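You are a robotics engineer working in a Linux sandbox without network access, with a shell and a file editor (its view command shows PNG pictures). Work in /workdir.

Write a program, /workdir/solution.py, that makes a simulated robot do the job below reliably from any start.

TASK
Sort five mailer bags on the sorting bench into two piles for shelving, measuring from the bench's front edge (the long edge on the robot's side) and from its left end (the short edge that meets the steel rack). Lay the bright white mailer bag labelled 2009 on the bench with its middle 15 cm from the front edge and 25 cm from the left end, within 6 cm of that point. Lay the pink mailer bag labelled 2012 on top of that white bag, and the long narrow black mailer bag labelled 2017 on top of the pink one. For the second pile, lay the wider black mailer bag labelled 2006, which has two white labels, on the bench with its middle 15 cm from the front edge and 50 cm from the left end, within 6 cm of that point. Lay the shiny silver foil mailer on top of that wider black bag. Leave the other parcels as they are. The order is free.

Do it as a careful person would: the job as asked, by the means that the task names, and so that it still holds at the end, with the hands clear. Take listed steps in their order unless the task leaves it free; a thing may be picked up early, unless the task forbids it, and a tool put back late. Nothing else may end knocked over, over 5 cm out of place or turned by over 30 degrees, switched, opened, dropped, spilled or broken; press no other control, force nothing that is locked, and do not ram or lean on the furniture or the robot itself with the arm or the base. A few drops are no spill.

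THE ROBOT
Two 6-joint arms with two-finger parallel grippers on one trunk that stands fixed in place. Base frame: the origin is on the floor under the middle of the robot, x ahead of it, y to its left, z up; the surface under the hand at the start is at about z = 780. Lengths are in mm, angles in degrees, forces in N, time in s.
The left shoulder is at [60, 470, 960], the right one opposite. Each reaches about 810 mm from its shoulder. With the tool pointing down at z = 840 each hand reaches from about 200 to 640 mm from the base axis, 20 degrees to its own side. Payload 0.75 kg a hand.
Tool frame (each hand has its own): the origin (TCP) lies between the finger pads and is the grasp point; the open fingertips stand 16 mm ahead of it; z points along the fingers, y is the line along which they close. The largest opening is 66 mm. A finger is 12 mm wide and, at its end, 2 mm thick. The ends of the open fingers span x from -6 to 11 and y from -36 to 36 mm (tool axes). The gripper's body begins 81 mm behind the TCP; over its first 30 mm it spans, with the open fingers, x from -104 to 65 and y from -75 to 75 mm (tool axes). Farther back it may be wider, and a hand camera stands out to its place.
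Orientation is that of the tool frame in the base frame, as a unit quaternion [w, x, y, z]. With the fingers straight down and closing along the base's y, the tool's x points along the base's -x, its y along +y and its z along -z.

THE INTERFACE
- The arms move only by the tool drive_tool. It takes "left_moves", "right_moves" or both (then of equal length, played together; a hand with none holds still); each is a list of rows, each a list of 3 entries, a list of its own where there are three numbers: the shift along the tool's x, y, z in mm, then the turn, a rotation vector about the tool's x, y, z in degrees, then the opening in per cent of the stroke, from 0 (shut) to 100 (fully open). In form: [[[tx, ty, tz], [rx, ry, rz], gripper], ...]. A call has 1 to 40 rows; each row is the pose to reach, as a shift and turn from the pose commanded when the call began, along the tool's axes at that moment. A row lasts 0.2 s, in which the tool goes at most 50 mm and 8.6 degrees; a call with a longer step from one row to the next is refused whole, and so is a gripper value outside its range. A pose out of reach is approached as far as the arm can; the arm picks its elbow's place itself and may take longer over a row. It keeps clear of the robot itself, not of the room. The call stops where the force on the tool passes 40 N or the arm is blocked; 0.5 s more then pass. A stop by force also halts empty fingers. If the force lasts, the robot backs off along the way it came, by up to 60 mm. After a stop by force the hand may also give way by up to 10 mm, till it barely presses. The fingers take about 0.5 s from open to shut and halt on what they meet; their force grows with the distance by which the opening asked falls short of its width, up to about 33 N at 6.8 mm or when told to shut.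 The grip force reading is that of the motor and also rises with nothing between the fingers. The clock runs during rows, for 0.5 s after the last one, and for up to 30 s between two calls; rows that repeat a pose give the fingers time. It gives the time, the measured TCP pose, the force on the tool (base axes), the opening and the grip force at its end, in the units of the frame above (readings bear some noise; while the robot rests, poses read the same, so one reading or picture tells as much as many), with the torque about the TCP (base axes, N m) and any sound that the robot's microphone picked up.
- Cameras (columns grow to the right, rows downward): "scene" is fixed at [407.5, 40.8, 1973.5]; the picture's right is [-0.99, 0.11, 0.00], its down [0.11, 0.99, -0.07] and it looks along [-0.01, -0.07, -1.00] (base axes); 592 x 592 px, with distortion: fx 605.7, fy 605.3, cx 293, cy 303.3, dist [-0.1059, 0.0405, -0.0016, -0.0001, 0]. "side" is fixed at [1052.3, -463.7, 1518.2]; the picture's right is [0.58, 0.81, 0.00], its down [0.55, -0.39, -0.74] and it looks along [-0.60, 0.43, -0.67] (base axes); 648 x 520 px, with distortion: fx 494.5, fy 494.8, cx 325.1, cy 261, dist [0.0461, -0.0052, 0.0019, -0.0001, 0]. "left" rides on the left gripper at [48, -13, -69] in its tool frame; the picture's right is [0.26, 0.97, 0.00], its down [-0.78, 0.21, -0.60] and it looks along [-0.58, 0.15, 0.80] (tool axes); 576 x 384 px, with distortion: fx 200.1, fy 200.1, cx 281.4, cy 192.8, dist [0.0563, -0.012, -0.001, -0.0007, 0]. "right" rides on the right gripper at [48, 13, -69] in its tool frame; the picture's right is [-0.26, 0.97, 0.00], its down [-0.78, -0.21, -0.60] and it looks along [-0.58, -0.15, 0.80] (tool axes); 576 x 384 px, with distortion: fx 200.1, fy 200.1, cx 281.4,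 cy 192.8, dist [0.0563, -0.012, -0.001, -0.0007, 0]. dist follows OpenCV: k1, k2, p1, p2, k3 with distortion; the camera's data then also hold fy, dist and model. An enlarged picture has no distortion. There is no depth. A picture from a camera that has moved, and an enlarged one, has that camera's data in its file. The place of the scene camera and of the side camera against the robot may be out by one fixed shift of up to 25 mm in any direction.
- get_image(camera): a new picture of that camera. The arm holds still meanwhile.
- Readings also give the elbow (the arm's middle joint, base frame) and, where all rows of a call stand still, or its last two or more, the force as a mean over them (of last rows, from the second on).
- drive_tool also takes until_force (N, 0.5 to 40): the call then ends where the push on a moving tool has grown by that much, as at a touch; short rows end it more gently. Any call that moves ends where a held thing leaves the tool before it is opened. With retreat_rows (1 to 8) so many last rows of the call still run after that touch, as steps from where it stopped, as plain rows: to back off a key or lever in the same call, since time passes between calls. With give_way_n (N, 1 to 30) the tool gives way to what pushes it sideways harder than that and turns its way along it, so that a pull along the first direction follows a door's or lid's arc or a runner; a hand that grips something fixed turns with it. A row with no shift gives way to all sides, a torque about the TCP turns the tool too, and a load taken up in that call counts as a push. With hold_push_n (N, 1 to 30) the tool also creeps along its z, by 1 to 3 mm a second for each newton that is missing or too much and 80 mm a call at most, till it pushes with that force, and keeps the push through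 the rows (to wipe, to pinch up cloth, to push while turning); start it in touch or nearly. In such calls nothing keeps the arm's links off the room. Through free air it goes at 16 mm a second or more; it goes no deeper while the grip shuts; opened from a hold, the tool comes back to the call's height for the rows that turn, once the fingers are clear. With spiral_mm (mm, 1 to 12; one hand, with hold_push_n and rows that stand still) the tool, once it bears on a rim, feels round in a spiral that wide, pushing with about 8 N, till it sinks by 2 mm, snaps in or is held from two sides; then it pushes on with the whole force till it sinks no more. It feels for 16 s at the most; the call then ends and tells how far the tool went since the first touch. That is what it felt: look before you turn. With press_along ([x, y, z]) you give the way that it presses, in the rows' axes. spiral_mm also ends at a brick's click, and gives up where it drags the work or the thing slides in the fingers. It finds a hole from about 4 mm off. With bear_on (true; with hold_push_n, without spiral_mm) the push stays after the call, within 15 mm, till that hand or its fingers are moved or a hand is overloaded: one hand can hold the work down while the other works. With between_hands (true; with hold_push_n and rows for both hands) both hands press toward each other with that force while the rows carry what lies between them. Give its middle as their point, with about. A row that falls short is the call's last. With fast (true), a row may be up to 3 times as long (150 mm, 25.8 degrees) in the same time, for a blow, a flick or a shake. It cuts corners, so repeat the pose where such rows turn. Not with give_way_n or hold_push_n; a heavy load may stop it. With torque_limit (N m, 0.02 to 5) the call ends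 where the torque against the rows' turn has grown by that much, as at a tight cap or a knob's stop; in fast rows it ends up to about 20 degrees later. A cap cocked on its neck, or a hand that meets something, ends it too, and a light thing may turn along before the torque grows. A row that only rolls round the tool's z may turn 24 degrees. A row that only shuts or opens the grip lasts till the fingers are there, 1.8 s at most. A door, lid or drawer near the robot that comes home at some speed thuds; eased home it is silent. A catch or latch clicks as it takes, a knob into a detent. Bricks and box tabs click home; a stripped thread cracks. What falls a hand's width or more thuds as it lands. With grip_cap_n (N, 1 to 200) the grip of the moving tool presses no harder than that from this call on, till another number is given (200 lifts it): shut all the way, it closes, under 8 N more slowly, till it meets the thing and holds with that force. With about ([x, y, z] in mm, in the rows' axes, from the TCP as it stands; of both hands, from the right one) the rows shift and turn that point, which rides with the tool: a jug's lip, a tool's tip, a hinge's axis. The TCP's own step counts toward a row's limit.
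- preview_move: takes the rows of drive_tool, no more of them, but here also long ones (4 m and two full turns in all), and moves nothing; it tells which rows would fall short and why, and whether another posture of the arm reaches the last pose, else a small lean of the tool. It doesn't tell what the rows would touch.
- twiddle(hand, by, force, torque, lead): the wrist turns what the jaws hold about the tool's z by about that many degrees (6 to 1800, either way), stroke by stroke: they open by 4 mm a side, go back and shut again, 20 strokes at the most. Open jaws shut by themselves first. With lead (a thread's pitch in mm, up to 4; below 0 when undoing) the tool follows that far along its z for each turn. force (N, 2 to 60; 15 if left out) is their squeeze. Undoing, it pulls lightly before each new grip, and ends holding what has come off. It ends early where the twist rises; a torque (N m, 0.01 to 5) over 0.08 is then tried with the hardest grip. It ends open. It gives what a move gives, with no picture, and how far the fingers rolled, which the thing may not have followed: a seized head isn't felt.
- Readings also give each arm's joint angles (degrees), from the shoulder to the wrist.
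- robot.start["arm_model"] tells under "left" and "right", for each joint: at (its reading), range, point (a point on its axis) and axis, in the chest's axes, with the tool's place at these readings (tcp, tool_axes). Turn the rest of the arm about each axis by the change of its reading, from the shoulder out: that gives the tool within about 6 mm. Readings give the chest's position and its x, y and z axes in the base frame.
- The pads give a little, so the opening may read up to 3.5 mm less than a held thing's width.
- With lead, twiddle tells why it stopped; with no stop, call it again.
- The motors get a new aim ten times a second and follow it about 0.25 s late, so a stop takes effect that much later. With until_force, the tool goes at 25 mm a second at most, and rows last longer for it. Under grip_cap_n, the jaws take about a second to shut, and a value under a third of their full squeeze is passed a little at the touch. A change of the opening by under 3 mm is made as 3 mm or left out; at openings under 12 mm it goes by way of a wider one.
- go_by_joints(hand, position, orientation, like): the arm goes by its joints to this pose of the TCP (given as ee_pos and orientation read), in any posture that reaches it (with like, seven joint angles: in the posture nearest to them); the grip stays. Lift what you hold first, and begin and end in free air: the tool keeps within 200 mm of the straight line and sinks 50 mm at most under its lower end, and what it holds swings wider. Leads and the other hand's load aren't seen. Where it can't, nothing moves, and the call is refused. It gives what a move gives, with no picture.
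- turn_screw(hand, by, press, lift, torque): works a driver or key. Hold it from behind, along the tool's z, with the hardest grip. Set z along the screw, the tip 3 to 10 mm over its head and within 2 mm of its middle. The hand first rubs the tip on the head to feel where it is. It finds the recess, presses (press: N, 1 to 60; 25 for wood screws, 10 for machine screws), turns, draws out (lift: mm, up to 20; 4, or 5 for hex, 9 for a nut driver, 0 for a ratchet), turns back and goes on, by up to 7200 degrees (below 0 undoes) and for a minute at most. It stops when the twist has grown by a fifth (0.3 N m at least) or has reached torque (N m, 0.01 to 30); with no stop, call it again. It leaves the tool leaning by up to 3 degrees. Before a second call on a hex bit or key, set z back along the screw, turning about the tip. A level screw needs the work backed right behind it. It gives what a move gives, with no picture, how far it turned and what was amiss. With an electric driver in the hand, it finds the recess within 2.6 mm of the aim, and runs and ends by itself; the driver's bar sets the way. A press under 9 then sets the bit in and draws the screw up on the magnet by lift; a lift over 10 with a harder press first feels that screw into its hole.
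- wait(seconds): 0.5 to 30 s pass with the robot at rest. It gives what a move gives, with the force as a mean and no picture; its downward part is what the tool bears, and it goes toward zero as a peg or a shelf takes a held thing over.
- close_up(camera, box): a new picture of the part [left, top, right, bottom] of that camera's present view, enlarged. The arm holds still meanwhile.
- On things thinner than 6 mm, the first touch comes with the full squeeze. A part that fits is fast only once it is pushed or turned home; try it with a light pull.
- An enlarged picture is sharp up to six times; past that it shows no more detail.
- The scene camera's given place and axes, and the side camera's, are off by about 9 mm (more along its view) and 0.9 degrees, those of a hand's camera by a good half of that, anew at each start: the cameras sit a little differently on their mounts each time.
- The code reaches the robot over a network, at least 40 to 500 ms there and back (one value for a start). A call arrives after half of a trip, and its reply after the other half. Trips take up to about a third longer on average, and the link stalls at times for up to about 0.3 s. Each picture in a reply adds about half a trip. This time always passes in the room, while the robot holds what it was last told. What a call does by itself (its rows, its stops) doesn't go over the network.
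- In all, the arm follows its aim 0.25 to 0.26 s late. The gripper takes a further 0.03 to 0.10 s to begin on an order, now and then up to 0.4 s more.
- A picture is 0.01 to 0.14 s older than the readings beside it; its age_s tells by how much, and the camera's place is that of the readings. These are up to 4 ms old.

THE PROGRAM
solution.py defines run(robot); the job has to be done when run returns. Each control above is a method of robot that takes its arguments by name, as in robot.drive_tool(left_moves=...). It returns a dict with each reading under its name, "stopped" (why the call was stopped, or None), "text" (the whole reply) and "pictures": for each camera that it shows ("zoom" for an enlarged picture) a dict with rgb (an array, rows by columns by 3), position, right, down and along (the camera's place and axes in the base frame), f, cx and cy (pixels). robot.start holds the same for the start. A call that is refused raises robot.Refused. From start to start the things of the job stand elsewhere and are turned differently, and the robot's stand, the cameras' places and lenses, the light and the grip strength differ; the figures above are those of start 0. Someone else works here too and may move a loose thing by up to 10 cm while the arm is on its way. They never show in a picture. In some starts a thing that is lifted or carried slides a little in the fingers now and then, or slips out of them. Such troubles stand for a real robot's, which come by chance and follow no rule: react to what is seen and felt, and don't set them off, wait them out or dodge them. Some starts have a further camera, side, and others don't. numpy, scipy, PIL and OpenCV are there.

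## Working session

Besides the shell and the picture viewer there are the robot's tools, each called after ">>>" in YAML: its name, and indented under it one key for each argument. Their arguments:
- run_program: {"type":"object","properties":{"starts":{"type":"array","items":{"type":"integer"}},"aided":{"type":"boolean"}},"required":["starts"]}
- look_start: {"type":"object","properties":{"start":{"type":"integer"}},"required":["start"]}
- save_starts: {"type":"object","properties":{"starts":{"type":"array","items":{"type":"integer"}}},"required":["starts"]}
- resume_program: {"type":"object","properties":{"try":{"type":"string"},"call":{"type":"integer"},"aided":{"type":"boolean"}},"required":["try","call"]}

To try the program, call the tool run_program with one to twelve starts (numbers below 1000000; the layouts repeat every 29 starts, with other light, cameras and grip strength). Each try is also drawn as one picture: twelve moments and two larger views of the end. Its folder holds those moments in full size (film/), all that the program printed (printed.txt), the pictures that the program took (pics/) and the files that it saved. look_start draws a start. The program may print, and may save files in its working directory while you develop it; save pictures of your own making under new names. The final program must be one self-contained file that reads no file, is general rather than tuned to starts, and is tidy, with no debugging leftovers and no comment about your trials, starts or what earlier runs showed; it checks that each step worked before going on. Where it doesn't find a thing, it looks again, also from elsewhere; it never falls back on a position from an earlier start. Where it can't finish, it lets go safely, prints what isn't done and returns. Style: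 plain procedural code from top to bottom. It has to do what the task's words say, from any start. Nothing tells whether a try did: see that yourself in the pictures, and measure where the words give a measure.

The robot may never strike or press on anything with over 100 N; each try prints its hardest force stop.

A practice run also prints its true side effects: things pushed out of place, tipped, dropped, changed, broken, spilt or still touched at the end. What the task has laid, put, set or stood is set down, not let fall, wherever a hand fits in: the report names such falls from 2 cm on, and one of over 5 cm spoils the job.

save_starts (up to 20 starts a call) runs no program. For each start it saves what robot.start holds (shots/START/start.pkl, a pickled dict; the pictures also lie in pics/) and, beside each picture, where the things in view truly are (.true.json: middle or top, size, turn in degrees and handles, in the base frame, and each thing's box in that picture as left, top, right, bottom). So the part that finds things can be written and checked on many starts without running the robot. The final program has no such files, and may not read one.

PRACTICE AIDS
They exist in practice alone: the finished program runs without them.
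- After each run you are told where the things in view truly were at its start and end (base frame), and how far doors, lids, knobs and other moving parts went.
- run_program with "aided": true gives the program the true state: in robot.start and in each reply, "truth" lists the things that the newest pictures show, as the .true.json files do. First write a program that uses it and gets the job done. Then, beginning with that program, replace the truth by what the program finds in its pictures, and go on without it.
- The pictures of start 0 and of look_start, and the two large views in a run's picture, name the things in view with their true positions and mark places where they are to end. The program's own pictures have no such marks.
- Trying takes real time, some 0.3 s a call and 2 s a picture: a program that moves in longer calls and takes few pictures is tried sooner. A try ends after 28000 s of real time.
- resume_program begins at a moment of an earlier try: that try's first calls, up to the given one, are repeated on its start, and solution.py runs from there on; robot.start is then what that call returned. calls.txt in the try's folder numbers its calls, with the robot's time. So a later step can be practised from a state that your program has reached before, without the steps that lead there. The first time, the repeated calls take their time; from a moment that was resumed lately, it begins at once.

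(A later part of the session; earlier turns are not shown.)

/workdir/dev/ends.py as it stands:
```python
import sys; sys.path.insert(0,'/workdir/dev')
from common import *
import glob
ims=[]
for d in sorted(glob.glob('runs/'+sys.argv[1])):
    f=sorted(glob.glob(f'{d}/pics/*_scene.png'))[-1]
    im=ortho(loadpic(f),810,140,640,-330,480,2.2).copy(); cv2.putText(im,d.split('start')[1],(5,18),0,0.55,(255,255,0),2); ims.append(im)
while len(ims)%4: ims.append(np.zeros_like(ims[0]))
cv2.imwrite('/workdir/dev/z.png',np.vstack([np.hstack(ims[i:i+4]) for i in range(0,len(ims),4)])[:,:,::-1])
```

View /workdir/dev/z.png

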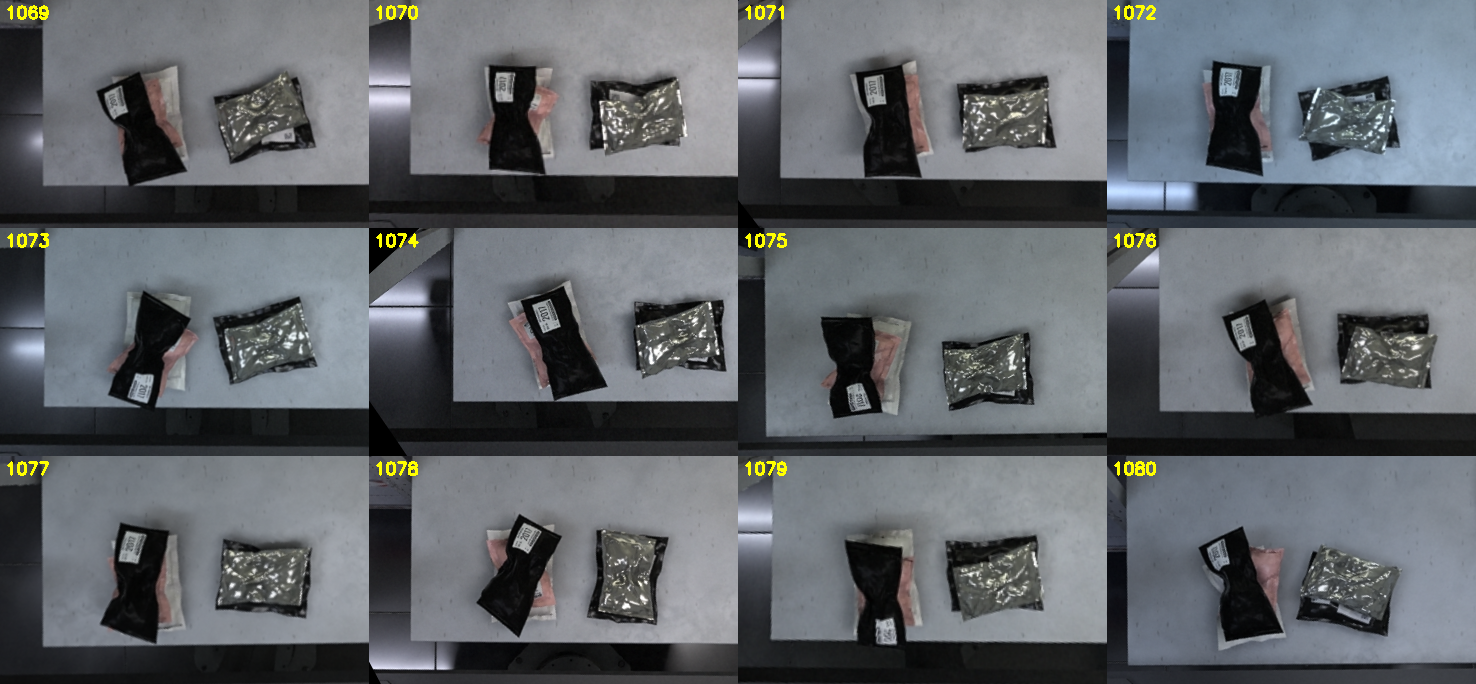

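>>> run_program:
  starts: [1081,1082,1083,1084,1085,1086,1087,1088,1089]

```text
start 1081: the program ran to its end; ended at 253 s after 136 calls; force stops 0; side effects: foil mailer was let fall 2 cm into its place; picture: runs/038_start1081/film.png
truly, at the start (base frame, mm): mailer bag middle [592.0, 309.0, 807.0], turned 99.0 degrees; sorting bench front top [365.0, -450.0, 780.0], turned -90.0 degrees; mailer bag middle [631.0, 58.0, 800.0], turned -87.0 degrees; mailer bag middle [643.0, -129.0, 805.0], turned -164.0 degrees; mailer bag middle [391.0, -300.0, 803.0], turned -178.0 degrees; foil mailer middle [601.0, -290.0, 799.0], turned 0.0 degrees; parcel box middle [740.0, 680.0, 1179.0], turned -92.0 degrees
truly, at the end (base frame, mm): mailer bag middle [382.0, 148.0, 795.0]; sorting bench front top [365.0, -450.0, 780.0], turned -90.0 degrees; mailer bag middle [382.0, 157.0, 833.0]; mailer bag middle [388.0, 151.0, 866.0]; mailer bag middle [360.0, -111.0, 795.0]; foil mailer middle [365.0, -108.0, 831.0]; parcel box middle [610.0, -615.0, 810.0], turned -94.0 degrees; parcel box middle [600.0, -475.0, 815.0], turned -84.0 degrees
A move of the long black bag 2017 was broken off: stopped in row 3 (left hand): the held thing left the tool; the commanded pose is now the measured one
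Both piles are laid.

start 1082: the program ran to its end; ended at 317 s after 142 calls; force stops 0; side effects: none; picture: runs/038_start1082/film.png
truly, at the start (base frame, mm): mailer bag middle [621.0, 269.0, 807.0], turned -87.0 degrees; sorting bench front top [365.0, -450.0, 780.0], turned -90.0 degrees; mailer bag middle [620.0, 44.0, 800.0], turned 90.0 degrees; mailer bag middle [616.0, -124.0, 805.0], turned 0.0 degrees; mailer bag middle [379.0, -301.0, 803.0], turned 0.0 degrees; foil mailer middle [620.0, -288.0, 799.0], turned 159.0 degrees; parcel box middle [600.0, -475.0, 815.0], turned -84.0 degrees
truly, at the end (base frame, mm): mailer bag middle [385.0, 145.0, 795.0]; sorting bench front top [365.0, -450.0, 780.0], turned -90.0 degrees; mailer bag middle [389.0, 141.0, 835.0]; mailer bag middle [390.0, 128.0, 863.0]; mailer bag middle [377.0, -98.0, 795.0]; foil mailer middle [373.0, -107.0, 830.0]; parcel box middle [610.0, -615.0, 810.0], turned -94.0 degrees; parcel box middle [600.0, -475.0, 815.0], turned -84.0 degrees
truly, parts that move: flat kitchen scale tare button slides from 0 (shut) to 2 (open) mm: -0 at the start, -0 to -0 on the way, -0 at the end
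A move of the long black bag 2017 was broken off: thin fold
Both piles are laid.

start 1083: the program ran to its end; ended at 279 s after 135 calls; force stops 0; side effects: none; picture: runs/038_start1083/film.png
truly, at the start (base frame, mm): mailer bag middle [622.0, 278.0, 807.0], turned -90.0 degrees; sorting bench front top [365.0, -450.0, 780.0], turned -90.0 degrees; mailer bag middle [618.0, 68.0, 800.0], turned -90.0 degrees; mailer bag middle [616.0, -124.0, 805.0], turned 0.0 degrees; mailer bag middle [379.0, -265.0, 803.0], turned 4.0 degrees; foil mailer middle [601.0, -290.0, 799.0], turned 0.0 degrees; parcel box middle [740.0, 680.0, 1179.0], turned -92.0 degrees
truly, at the end (base frame, mm): mailer bag middle [383.0, 155.0, 796.0]; sorting bench front top [365.0, -450.0, 780.0], turned -90.0 degrees; mailer bag middle [393.0, 161.0, 832.0]; mailer bag middle [384.0, 160.0, 865.0]; mailer bag middle [380.0, -98.0, 795.0]; foil mailer middle [370.0, -97.0, 830.0]; parcel box middle [610.0, -615.0, 810.0], turned -94.0 degrees; parcel box middle [600.0, -475.0, 815.0], turned -84.0 degrees
truly, parts that move: flat kitchen scale tare button slides from 0 (shut) to 2 (open) mm: -0 at the start, -0 to -0 on the way, -0 at the end
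A move of the long black bag 2017 was broken off: thin fold
Both piles are laid.

start 1084: the program ran to its end; ended at 306 s after 158 calls; force stops 0; side effects: none; picture: runs/038_start1084/film.png
truly, at the start (base frame, mm): mailer bag middle [622.0, 285.0, 807.0], turned 91.0 degrees; sorting bench front top [365.0, -450.0, 780.0], turned -90.0 degrees; mailer bag middle [633.0, 75.0, 800.0], turned -88.0 degrees; mailer bag middle [680.0, -124.0, 805.0], turned -169.0 degrees; mailer bag middle [393.0, -296.0, 803.0], turned 176.0 degrees; foil mailer middle [601.0, -290.0, 799.0], turned 0.0 degrees; parcel box middle [740.0, 680.0, 1179.0], turned -92.0 degrees
truly, at the end (base frame, mm): mailer bag middle [392.0, 152.0, 795.0]; sorting bench front top [365.0, -450.0, 780.0], turned -90.0 degrees; mailer bag middle [388.0, 140.0, 829.0]; mailer bag middle [405.0, 133.0, 861.0]; mailer bag middle [389.0, -107.0, 795.0]; foil mailer middle [389.0, -116.0, 832.0]; parcel box middle [610.0, -615.0, 810.0], turned -94.0 degrees; parcel box middle [600.0, -475.0, 815.0], turned -84.0 degrees
A move of the long black bag 2017 was broken off: thin fold
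A move of the long black bag 2017 was broken off: thin fold
Both piles are laid.

start 1085: the program ran to its end; ended at 323 s after 168 calls; force stops 0; side effects: none; picture: runs/038_start1085/film.png
truly, at the start (base frame, mm): mailer bag middle [616.0, 297.0, 807.0], turned 87.0 degrees; sorting bench front top [365.0, -450.0, 780.0], turned -90.0 degrees; mailer bag middle [618.0, 68.0, 800.0], turned -90.0 degrees; mailer bag middle [561.0, -108.0, 805.0], turned -176.0 degrees; mailer bag middle [379.0, -301.0, 803.0], turned 0.0 degrees; foil mailer middle [601.0, -290.0, 799.0], turned 0.0 degrees; parcel box middle [740.0, 680.0, 1179.0], turned -92.0 degrees
truly, at the end (base frame, mm): mailer bag middle [389.0, 145.0, 796.0]; sorting bench front top [365.0, -450.0, 780.0], turned -90.0 degrees; mailer bag middle [382.0, 166.0, 829.0]; mailer bag middle [384.0, 156.0, 859.0]; mailer bag middle [397.0, -102.0, 795.0]; foil mailer middle [390.0, -90.0, 831.0]; parcel box middle [610.0, -615.0, 810.0], turned -94.0 degrees; parcel box middle [600.0, -475.0, 815.0], turned -84.0 degrees
truly, parts that move: flat kitchen scale tare button slides from 0 (shut) to 2 (open) mm: -0 at the start, -0 to -0 on the way, -0 at the end
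A move of the long black bag 2017 was broken off: thin fold
A move of the long black bag 2017 was broken off: thin fold
A move of the long black bag 2017 was broken off: thin fold
Both piles are laid.

start 1086: the program ran to its end; ended at 244 s after 127 calls; force stops 0; side effects: none; picture: runs/038_start1086/film.png
truly, at the start (base frame, mm): mailer bag middle [622.0, 278.0, 807.0], turned -90.0 degrees; sorting bench front top [365.0, -450.0, 780.0], turned -90.0 degrees; mailer bag middle [608.0, 76.0, 800.0], turned 87.0 degrees; mailer bag middle [613.0, -140.0, 805.0], turned 175.0 degrees; mailer bag middle [379.0, -301.0, 803.0], turned 0.0 degrees; foil mailer middle [601.0, -290.0, 799.0], turned 0.0 degrees; parcel box middle [740.0, 680.0, 1179.0], turned -92.0 degrees
truly, at the end (base frame, mm): mailer bag middle [386.0, 136.0, 796.0]; sorting bench front top [365.0, -450.0, 780.0], turned -90.0 degrees; mailer bag middle [375.0, 122.0, 834.0]; mailer bag middle [379.0, 113.0, 865.0]; mailer bag middle [396.0, -105.0, 795.0]; foil mailer middle [396.0, -107.0, 830.0]; parcel box middle [610.0, -615.0, 810.0], turned -94.0 degrees; parcel box middle [600.0, -475.0, 815.0], turned -84.0 degrees
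truly, parts that move: flat kitchen scale tare button slides from 0 (shut) to 2 (open) mm: -0 at the start, -0 to -0 on the way, -0 at the end
A move of the long black bag 2017 was broken off: thin fold
Both piles are laid.

start 1087: the program ran to its end; ended at 345 s after 160 calls; force stops 0; side effects: none; picture: runs/038_start1087/film.png
truly, at the start (base frame, mm): mailer bag middle [553.0, 329.0, 807.0], turned -81.0 degrees; sorting bench front top [315.0, -400.0, 780.0], turned -90.0 degrees; mailer bag middle [577.0, 117.0, 800.0], turned 83.0 degrees; mailer bag middle [552.0, -59.0, 805.0], turned 6.0 degrees; mailer bag middle [329.0, -251.0, 803.0], turned 0.0 degrees; foil mailer middle [551.0, -240.0, 799.0], turned 0.0 degrees; parcel box middle [550.0, -425.0, 815.0], turned -84.0 degrees
truly, at the end (base frame, mm): mailer bag middle [327.0, 201.0, 795.0]; sorting bench front top [315.0, -400.0, 780.0], turned -90.0 degrees; mailer bag middle [336.0, 195.0, 834.0]; mailer bag middle [327.0, 194.0, 868.0]; mailer bag middle [341.0, -43.0, 794.0]; foil mailer middle [356.0, -36.0, 828.0]; parcel box middle [560.0, -565.0, 810.0], turned -94.0 degrees; parcel box middle [550.0, -425.0, 815.0], turned -84.0 degrees
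truly, parts that move: flat kitchen scale tare button slides from 0 (shut) to 2 (open) mm: -0 at the start, -0 to -0 on the way, -0 at the end
Both piles are laid.

start 1088: the program ran to its end; ended at 257 s after 120 calls; force stops 0; side effects: none; picture: runs/038_start1088/film.png
truly, at the start (base frame, mm): mailer bag middle [622.0, 278.0, 807.0], turned -90.0 degrees; sorting bench front top [365.0, -450.0, 780.0], turned -90.0 degrees; mailer bag middle [618.0, 68.0, 800.0], turned -90.0 degrees; mailer bag middle [651.0, -137.0, 805.0], turned -174.0 degrees; mailer bag middle [379.0, -301.0, 803.0], turned 0.0 degrees; foil mailer middle [601.0, -290.0, 799.0], turned 0.0 degrees; parcel box middle [740.0, 680.0, 1179.0], turned -92.0 degrees; parcel box middle [600.0, -475.0, 815.0], turned -84.0 degrees
truly, at the end (base frame, mm): mailer bag middle [383.0, 142.0, 795.0]; sorting bench front top [365.0, -450.0, 780.0], turned -90.0 degrees; mailer bag middle [393.0, 139.0, 833.0]; mailer bag middle [389.0, 138.0, 866.0]; mailer bag middle [396.0, -107.0, 795.0]; foil mailer middle [393.0, -114.0, 829.0]; parcel box middle [610.0, -615.0, 810.0], turned -94.0 degrees; parcel box middle [600.0, -475.0, 815.0], turned -84.0 degrees
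truly, parts that move: flat kitchen scale tare button slides from 0 (shut) to 2 (open) mm: -0 at the start, -0 to -0 on the way, -0 at the end
Both piles are laid.

start 1089: the program ran to its end; ended at 273 s after 144 calls; force stops 0; side effects: none; picture: runs/038_start1089/film.png
truly, at the start (base frame, mm): mailer bag middle [572.0, 278.0, 807.0], turned -90.0 degrees; sorting bench front top [315.0, -450.0, 780.0], turned -90.0 degrees; mailer bag middle [568.0, 68.0, 800.0], turned -90.0 degrees; mailer bag middle [583.0, -126.0, 805.0], turned -172.0 degrees; mailer bag middle [329.0, -301.0, 803.0], turned 0.0 degrees; foil mailer middle [562.0, -282.0, 799.0], turned 1.0 degrees; parcel box middle [690.0, 680.0, 1179.0], turned -92.0 degrees
truly, at the end (base frame, mm): mailer bag middle [336.0, 136.0, 796.0]; sorting bench front top [315.0, -450.0, 780.0], turned -90.0 degrees; mailer bag middle [346.0, 132.0, 834.0]; mailer bag middle [338.0, 126.0, 864.0]; mailer bag middle [344.0, -107.0, 795.0]; foil mailer middle [332.0, -110.0, 830.0]; parcel box middle [560.0, -615.0, 810.0], turned -94.0 degrees; parcel box middle [550.0, -475.0, 815.0], turned -84.0 degrees
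truly, parts that move: flat kitchen scale tare button slides from 0 (shut) to 2 (open) mm: -0 at the start, -0 to -0 on the way, -0 at the end
A move of the long black bag 2017 was broken off: thin fold
A move of the long black bag 2017 was broken off: thin fold
Both piles are laid.
```

>>> run_program:
  starts: [1090,1091,1092,1093,1094,1095,1096,1097]

```text
start 1090: the program ran to its end; ended at 223 s after 113 calls; force stops 0; side effects: none; picture: runs/039_start1090/film.png
truly, at the start (base frame, mm): mailer bag middle [622.0, 301.0, 807.0], turned -91.0 degrees; sorting bench front top [365.0, -450.0, 780.0], turned -90.0 degrees; mailer bag middle [618.0, 68.0, 800.0], turned -90.0 degrees; mailer bag middle [640.0, -113.0, 805.0], turned -177.0 degrees; mailer bag middle [379.0, -301.0, 803.0], turned 0.0 degrees; foil mailer middle [601.0, -290.0, 799.0], turned 0.0 degrees; parcel box middle [740.0, 680.0, 1179.0], turned -92.0 degrees; parcel box middle [600.0, -475.0, 815.0], turned -84.0 degrees
truly, at the end (base frame, mm): mailer bag middle [391.0, 150.0, 796.0]; sorting bench front top [365.0, -450.0, 780.0], turned -90.0 degrees; mailer bag middle [387.0, 143.0, 834.0]; mailer bag middle [397.0, 153.0, 861.0]; mailer bag middle [393.0, -103.0, 795.0]; foil mailer middle [393.0, -92.0, 831.0]; parcel box middle [610.0, -615.0, 810.0], turned -94.0 degrees; parcel box middle [600.0, -475.0, 815.0], turned -84.0 degrees
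truly, parts that move: flat kitchen scale tare button slides from 0 (shut) to 2 (open) mm: -0 at the start, -0 to -0 on the way, -0 at the end
Both piles are laid.

start 1091: the program ran to its end; ended at 258 s after 128 calls; force stops 0; side effects: none; picture: runs/039_start1091/film.png
truly, at the start (base frame, mm): mailer bag middle [563.0, 319.0, 807.0], turned -94.0 degrees; sorting bench front top [315.0, -400.0, 780.0], turned -90.0 degrees; mailer bag middle [568.0, 118.0, 800.0], turned -90.0 degrees; mailer bag middle [566.0, -74.0, 805.0], turned 0.0 degrees; mailer bag middle [329.0, -251.0, 803.0], turned 0.0 degrees; foil mailer middle [588.0, -208.0, 799.0], turned -2.0 degrees
truly, at the end (base frame, mm): mailer bag middle [342.0, 206.0, 796.0]; sorting bench front top [315.0, -400.0, 780.0], turned -90.0 degrees; mailer bag middle [342.0, 211.0, 837.0]; mailer bag middle [324.0, 225.0, 868.0]; mailer bag middle [342.0, -47.0, 795.0]; foil mailer middle [341.0, -36.0, 830.0]; parcel box middle [560.0, -565.0, 810.0], turned -94.0 degrees; parcel box middle [550.0, -425.0, 815.0], turned -84.0 degrees
truly, parts that move: flat kitchen scale tare button slides from 0 (shut) to 2 (open) mm: -0 at the start, -0 to -0 on the way, -0 at the end
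A move of the long black bag 2017 was broken off: thin fold
Both piles are laid.

start 1092: the program ran to its end; ended at 265 s after 119 calls; force stops 0; side effects: none; picture: runs/039_start1092/film.png
truly, at the start (base frame, mm): mailer bag middle [618.0, 323.0, 807.0], turned -86.0 degrees; sorting bench front top [365.0, -450.0, 780.0], turned -90.0 degrees; mailer bag middle [630.0, 105.0, 800.0], turned -13.0 degrees; mailer bag middle [650.0, -108.0, 805.0], turned 176.0 degrees; mailer bag middle [379.0, -301.0, 803.0], turned 0.0 degrees; foil mailer middle [601.0, -290.0, 799.0], turned 0.0 degrees
truly, at the end (base frame, mm): mailer bag middle [396.0, 140.0, 795.0]; sorting bench front top [365.0, -450.0, 780.0], turned -90.0 degrees; mailer bag middle [386.0, 125.0, 835.0]; mailer bag middle [389.0, 130.0, 866.0]; mailer bag middle [399.0, -110.0, 794.0]; foil mailer middle [392.0, -114.0, 829.0]; parcel box middle [610.0, -615.0, 810.0], turned -94.0 degrees; parcel box middle [600.0, -475.0, 815.0], turned -84.0 degrees
Both piles are laid.

start 1093: the program ran to its end; ended at 272 s after 126 calls; force stops 0; side effects: none; picture: runs/039_start1093/film.png
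truly, at the start (base frame, mm): mailer bag middle [641.0, 321.0, 807.0], turned -88.0 degrees; sorting bench front top [365.0, -450.0, 780.0], turned -90.0 degrees; mailer bag middle [603.0, 110.0, 800.0], turned -2.0 degrees; mailer bag middle [631.0, -98.0, 805.0], turned -179.0 degrees; mailer bag middle [363.0, -274.0, 803.0], turned 178.0 degrees; foil mailer middle [630.0, -274.0, 799.0], turned 1.0 degrees; parcel box middle [740.0, 680.0, 1179.0], turned -92.0 degrees
truly, at the end (base frame, mm): mailer bag middle [384.0, 153.0, 796.0]; sorting bench front top [365.0, -450.0, 780.0], turned -90.0 degrees; mailer bag middle [381.0, 139.0, 835.0]; mailer bag middle [370.0, 158.0, 868.0]; mailer bag middle [404.0, -112.0, 794.0]; foil mailer middle [412.0, -114.0, 831.0]; parcel box middle [610.0, -615.0, 810.0], turned -94.0 degrees; parcel box middle [600.0, -475.0, 815.0], turned -84.0 degrees
truly, parts that move: flat kitchen scale tare button slides from 0 (shut) to 2 (open) mm: -0 at the start, -0 to -0 on the way, -0 at the end
A move of the foil mailer was broken off: stopped in row 30 (right hand): the held thing left the tool; the commanded pose is now the measured one
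Both piles are laid.

start 1094: the program ran to its end; ended at 268 s after 135 calls; force stops 0; side effects: none; picture: runs/039_start1094/film.png
truly, at the start (base frame, mm): mailer bag middle [617.0, 304.0, 807.0], turned -84.0 degrees; sorting bench front top [365.0, -450.0, 780.0], turned -90.0 degrees; mailer bag middle [618.0, 68.0, 800.0], turned -90.0 degrees; mailer bag middle [615.0, -139.0, 805.0], turned -177.0 degrees; mailer bag middle [363.0, -258.0, 803.0], turned -95.0 degrees; foil mailer middle [628.0, -294.0, 799.0], turned -170.0 degrees
truly, at the end (base frame, mm): mailer bag middle [389.0, 151.0, 796.0]; sorting bench front top [365.0, -450.0, 780.0], turned -90.0 degrees; mailer bag middle [386.0, 142.0, 837.0]; mailer bag middle [392.0, 145.0, 867.0]; mailer bag middle [383.0, -106.0, 795.0]; foil mailer middle [395.0, -105.0, 832.0]; parcel box middle [610.0, -615.0, 810.0], turned -94.0 degrees; parcel box middle [600.0, -475.0, 815.0], turned -84.0 degrees
truly, parts that move: flat kitchen scale tare button slides from 0 (shut) to 2 (open) mm: -0 at the start, -0 to -0 on the way, -0 at the end
A move of the long black bag 2017 was broken off: thin fold
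Both piles are laid.

start 1095: the program ran to its end; ended at 296 s after 145 calls; force stops 0; side effects: none; picture: runs/039_start1095/film.png
truly, at the start (base frame, mm): mailer bag middle [616.0, 248.0, 807.0], turned -90.0 degrees; sorting bench front top [365.0, -450.0, 780.0], turned -90.0 degrees; mailer bag middle [618.0, 68.0, 800.0], turned -90.0 degrees; mailer bag middle [647.0, -128.0, 805.0], turned -14.0 degrees; mailer bag middle [379.0, -301.0, 803.0], turned 0.0 degrees; foil mailer middle [590.0, -296.0, 799.0], turned -173.0 degrees; parcel box middle [740.0, 680.0, 1179.0], turned -92.0 degrees
truly, at the end (base frame, mm): mailer bag middle [393.0, 149.0, 795.0]; sorting bench front top [365.0, -450.0, 780.0], turned -90.0 degrees; mailer bag middle [378.0, 149.0, 833.0]; mailer bag middle [405.0, 151.0, 865.0]; mailer bag middle [385.0, -94.0, 795.0]; foil mailer middle [404.0, -112.0, 830.0]; parcel box middle [610.0, -615.0, 810.0], turned -94.0 degrees; parcel box middle [600.0, -475.0, 815.0], turned -84.0 degrees
truly, parts that move: flat kitchen scale tare button slides from 0 (shut) to 2 (open) mm: -0 at the start, -0 to -0 on the way, -0 at the end
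A move of the long black bag 2017 was broken off: thin fold
A move of the long black bag 2017 was broken off: thin fold
Both piles are laid.

start 1096: the program ran to its end; ended at 303 s after 159 calls; force stops 0; side effects: none; picture: runs/039_start1096/film.png
truly, at the start (base frame, mm): mailer bag middle [622.0, 278.0, 807.0], turned -90.0 degrees; sorting bench front top [365.0, -450.0, 780.0], turned -90.0 degrees; mailer bag middle [628.0, 60.0, 800.0], turned 101.0 degrees; mailer bag middle [616.0, -124.0, 805.0], turned 0.0 degrees; mailer bag middle [379.0, -301.0, 803.0], turned 0.0 degrees; foil mailer middle [601.0, -290.0, 799.0], turned 0.0 degrees; parcel box middle [740.0, 680.0, 1179.0], turned -92.0 degrees; parcel box middle [600.0, -475.0, 815.0], turned -84.0 degrees
truly, at the end (base frame, mm): mailer bag middle [384.0, 151.0, 795.0]; sorting bench front top [365.0, -450.0, 780.0], turned -90.0 degrees; mailer bag middle [388.0, 162.0, 833.0]; mailer bag middle [383.0, 152.0, 865.0]; mailer bag middle [396.0, -99.0, 795.0]; foil mailer middle [387.0, -101.0, 830.0]; parcel box middle [610.0, -615.0, 810.0], turned -94.0 degrees; parcel box middle [600.0, -475.0, 815.0], turned -84.0 degrees
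truly, parts that move: flat kitchen scale tare button slides from 0 (shut) to 2 (open) mm: -0 at the start, -0 to -0 on the way, -0 at the end
A move of the long black bag 2017 was broken off: stopped in row 3 (left hand): the held thing left the tool; the commanded pose is now the measured one
A move of the long black bag 2017 was broken off: thin fold
A move of the long black bag 2017 was broken off: thin fold
Both piles are laid.

start 1097: the program ran to its end; ended at 218 s after 111 calls; force stops 0; side effects: none; picture: runs/039_start1097/film.png
truly, at the start (base frame, mm): mailer bag middle [576.0, 367.0, 807.0], turned 81.0 degrees; sorting bench front top [315.0, -400.0, 780.0], turned -90.0 degrees; mailer bag middle [568.0, 118.0, 800.0], turned -90.0 degrees; mailer bag middle [592.0, -67.0, 805.0], turned 174.0 degrees; mailer bag middle [331.0, -198.0, 803.0], turned -7.0 degrees; foil mailer middle [585.0, -222.0, 799.0], turned -175.0 degrees; parcel box middle [690.0, 730.0, 1179.0], turned -92.0 degrees
truly, at the end (base frame, mm): mailer bag middle [343.0, 192.0, 796.0]; sorting bench front top [315.0, -400.0, 780.0], turned -90.0 degrees; mailer bag middle [347.0, 188.0, 834.0]; mailer bag middle [346.0, 184.0, 865.0]; mailer bag middle [332.0, -57.0, 796.0]; foil mailer middle [313.0, -58.0, 830.0]; parcel box middle [560.0, -565.0, 810.0], turned -94.0 degrees; parcel box middle [550.0, -425.0, 815.0], turned -84.0 degrees
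truly, parts that move: flat kitchen scale tare button slides from 0 (shut) to 2 (open) mm: -0 at the start, -0 to -0 on the way, -0 at the end
Both piles are laid.
```

```bash
cd /workdir; md5sum solution.py dev/main.py; md5sum runs/03[789]_*/solution.py | cut -d' ' -f1 | sort | uniq -c
echo "tries: $(ls -d runs/03[789]_* | wc -l)  laid: $(grep -l 'Both piles are laid' runs/03[789]_*/printed.txt | wc -l)"
echo "slips:"; grep -H "left the tool" runs/03[789]_*/printed.txt | cut -c1-110
echo "tries with thin fold: $(grep -l 'thin fold' runs/03[789]_*/printed.txt | wc -l), put-backs: $(cat runs/03[789]_*/printed.txt | grep -c 'thin fold')"
echo "other messages:"; cat runs/03[789]_*/printed.txt | grep -v "thin fold\|left the tool\|Both piles"
grep -n "open(\|truth\|pickle\|import " solution.py
python3 dev/ends.py '038_*'; cp dev/z.png dev/z38.png; python3 dev/ends.py '039_*'; cp dev/z.png dev/z39.png
python3 - <<'E'
import numpy as np
# true end places copied from the run reports: bench top, white, pink, long, wide, foil
T={1069:((365,-450),(392,151),(386,160),(379,158),(384,-99),(405,-91)),
1070:((365,-450),(384,149),(381,153),(385,161),(384,-105),(381,-114)),
1071:((365,-450),(390,146),(396,145),(391,161),(390,-107),(393,-94)),
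1072:((365,-400),(387,201),(385,204),(383,197),(385,-41),(378,-35)),
1073:((365,-450),(391,144),(371,140),(384,148),(392,-99),(393,-105)),
1074:((365,-550),(394,67),(393,77),(394,52),(393,-215),(394,-196)),
1075:((315,-400),(353,201),(356,206),(357,218),(331,-56),(343,-58)),
1076:((365,-450),(380,141),(390,141),(389,155),(385,-103),(384,-107)),
1077:((365,-450),(375,157),(377,167),(397,158),(386,-96),(400,-96)),
1078:((365,-450),(392,145),(396,144),(389,148),(387,-86),(393,-80)),
1079:((365,-450),(376,147),(372,145),(373,162),(393,-92),(387,-94)),
1080:((315,-400),(335,184),(358,164),(345,189),(342,-42),(361,-42)),
1081:((365,-450),(382,148),(382,157),(388,151),(360,-111),(365,-108)),
1082:((365,-450),(385,145),(389,141),(390,128),(377,-98),(373,-107)),
1083:((365,-450),(383,155),(393,161),(384,160),(380,-98),(370,-97)),
1084:((365,-450),(392,152),(388,140),(405,133),(389,-107),(389,-116)),
1085:((365,-450),(389,145),(382,166),(384,156),(397,-102),(390,-90)),
1086:((365,-450),(386,136),(375,122),(379,113),(396,-105),(396,-107)),
1087:((315,-400),(327,201),(336,195),(327,194),(341,-43),(356,-36)),
1088:((365,-450),(383,142),(393,139),(389,138),(396,-107),(393,-114)),
1089:((315,-450),(336,136),(346,132),(338,126),(344,-107),(332,-110)),
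1090:((365,-450),(391,150),(387,143),(397,153),(393,-103),(393,-92)),
1091:((315,-400),(342,206),(342,211),(324,225),(342,-47),(341,-36)),
1092:((365,-450),(396,140),(386,125),(389,130),(399,-110),(392,-114)),
1093:((365,-450),(384,153),(381,139),(370,158),(404,-112),(412,-114)),
1094:((365,-450),(389,151),(386,142),(392,145),(383,-106),(395,-105)),
1095:((365,-450),(393,149),(378,149),(405,151),(385,-94),(404,-112)),
1096:((365,-450),(384,151),(388,162),(383,152),(396,-99),(387,-101)),
1097:((315,-400),(343,192),(347,188),(346,184),(332,-57),(313,-58))}
R=[]
for v in T.values():
    b,wh,pi,lo,wi,fo=np.array(v,float); c=b+[-130,850]; d=lambda a,g:np.linalg.norm(a-g)
    R.append([d(wh,c+[150,-250]),d(wi,c+[150,-500]),d(pi,wh),d(lo,pi),d(fo,wi)])
print(len(R),'max mm: white, wide, pink, long, foil',np.round(np.max(R,0)))
E
```

```text
28007c2f5bc0c14ddaf287984503f397  solution.py
28007c2f5bc0c14ddaf287984503f397  dev/main.py
     29 28007c2f5bc0c14ddaf287984503f397
tries: 29  laid: 29
slips:
runs/037_start1070/printed.txt:A move of the pink bag 2012 was broken off: stopped in row 11 (left hand): the 
runs/037_start1075/printed.txt:A move of the long black bag 2017 was broken off: stopped in row 8 (left hand):
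runs/037_start1075/printed.txt:A move of the foil mailer was broken off: stopped in row 9 (right hand): the he
runs/038_start1081/printed.txt:A move of the long black bag 2017 was broken off: stopped in row 3 (left hand):
runs/039_start1093/printed.txt:A move of the foil mailer was broken off: stopped in row 30 (right hand): the h
runs/039_start1096/printed.txt:A move of the long black bag 2017 was broken off: stopped in row 3 (left hand):
tries with thin fold: 20, put-backs: 35
other messages:
7:import cv2
8:import numpy as np
9:from scipy.spatial.transform import Rotation
29 max mm: white, wide, pink, long, foil [19. 27. 30. 28. 26.]
```

View /workdir/dev/z38.png

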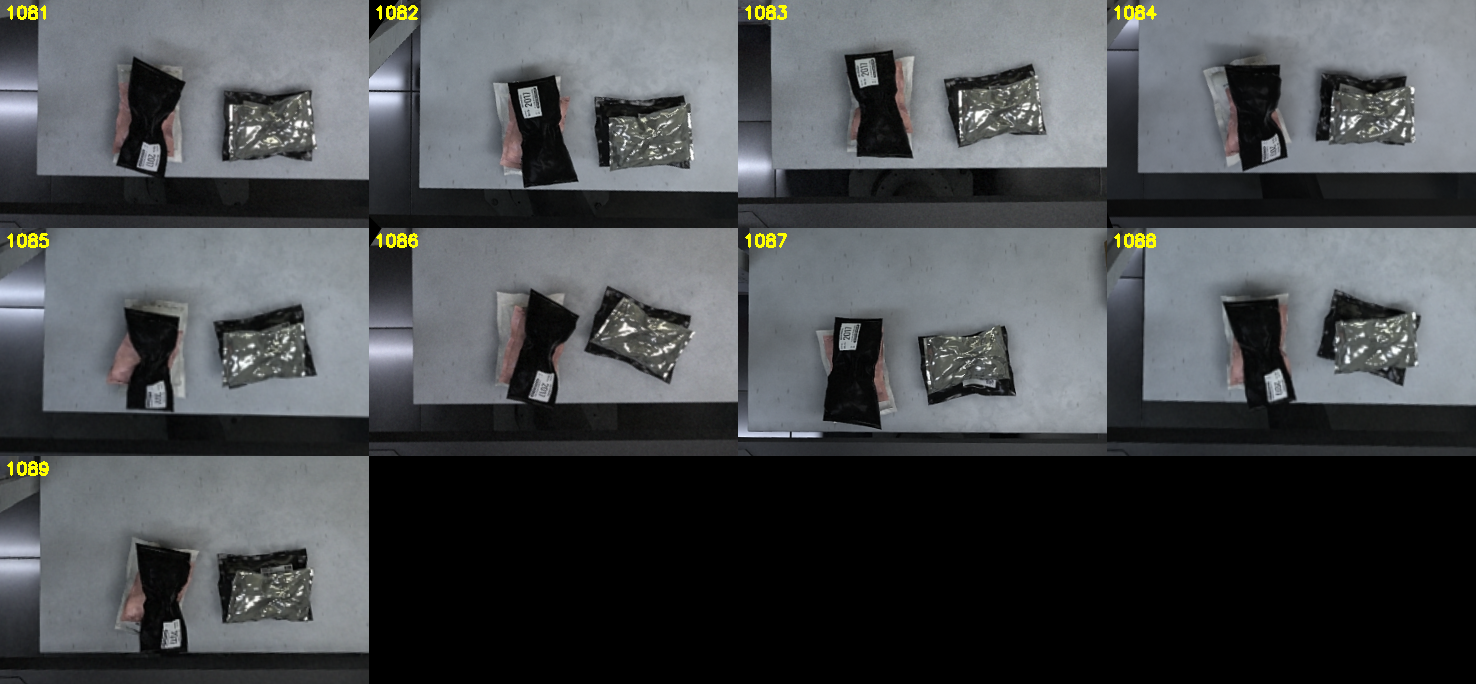

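View /workdir/dev/z39.png

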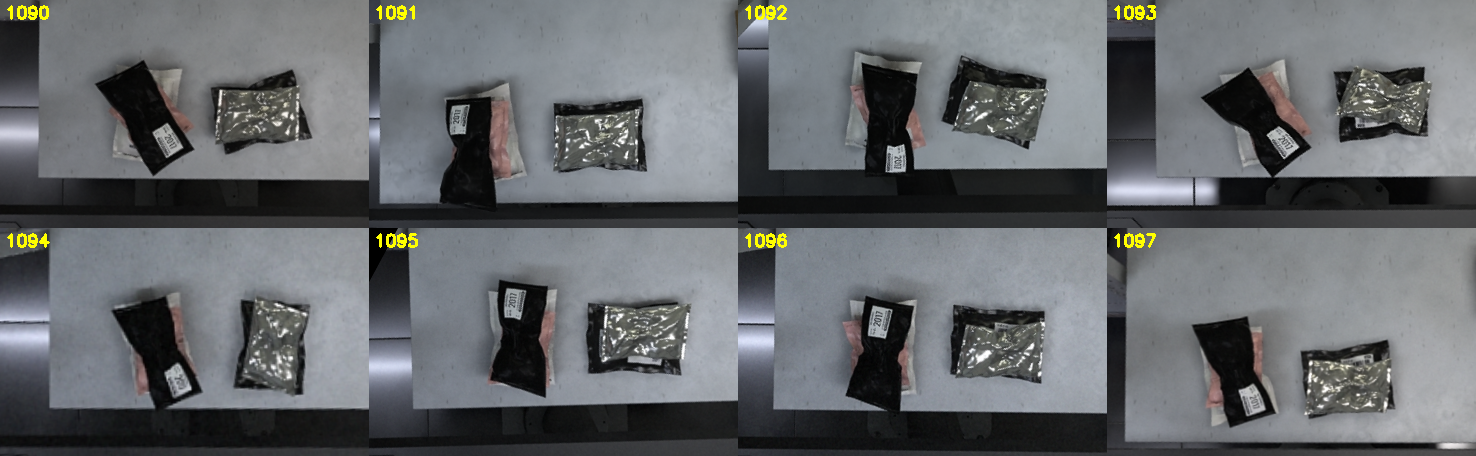

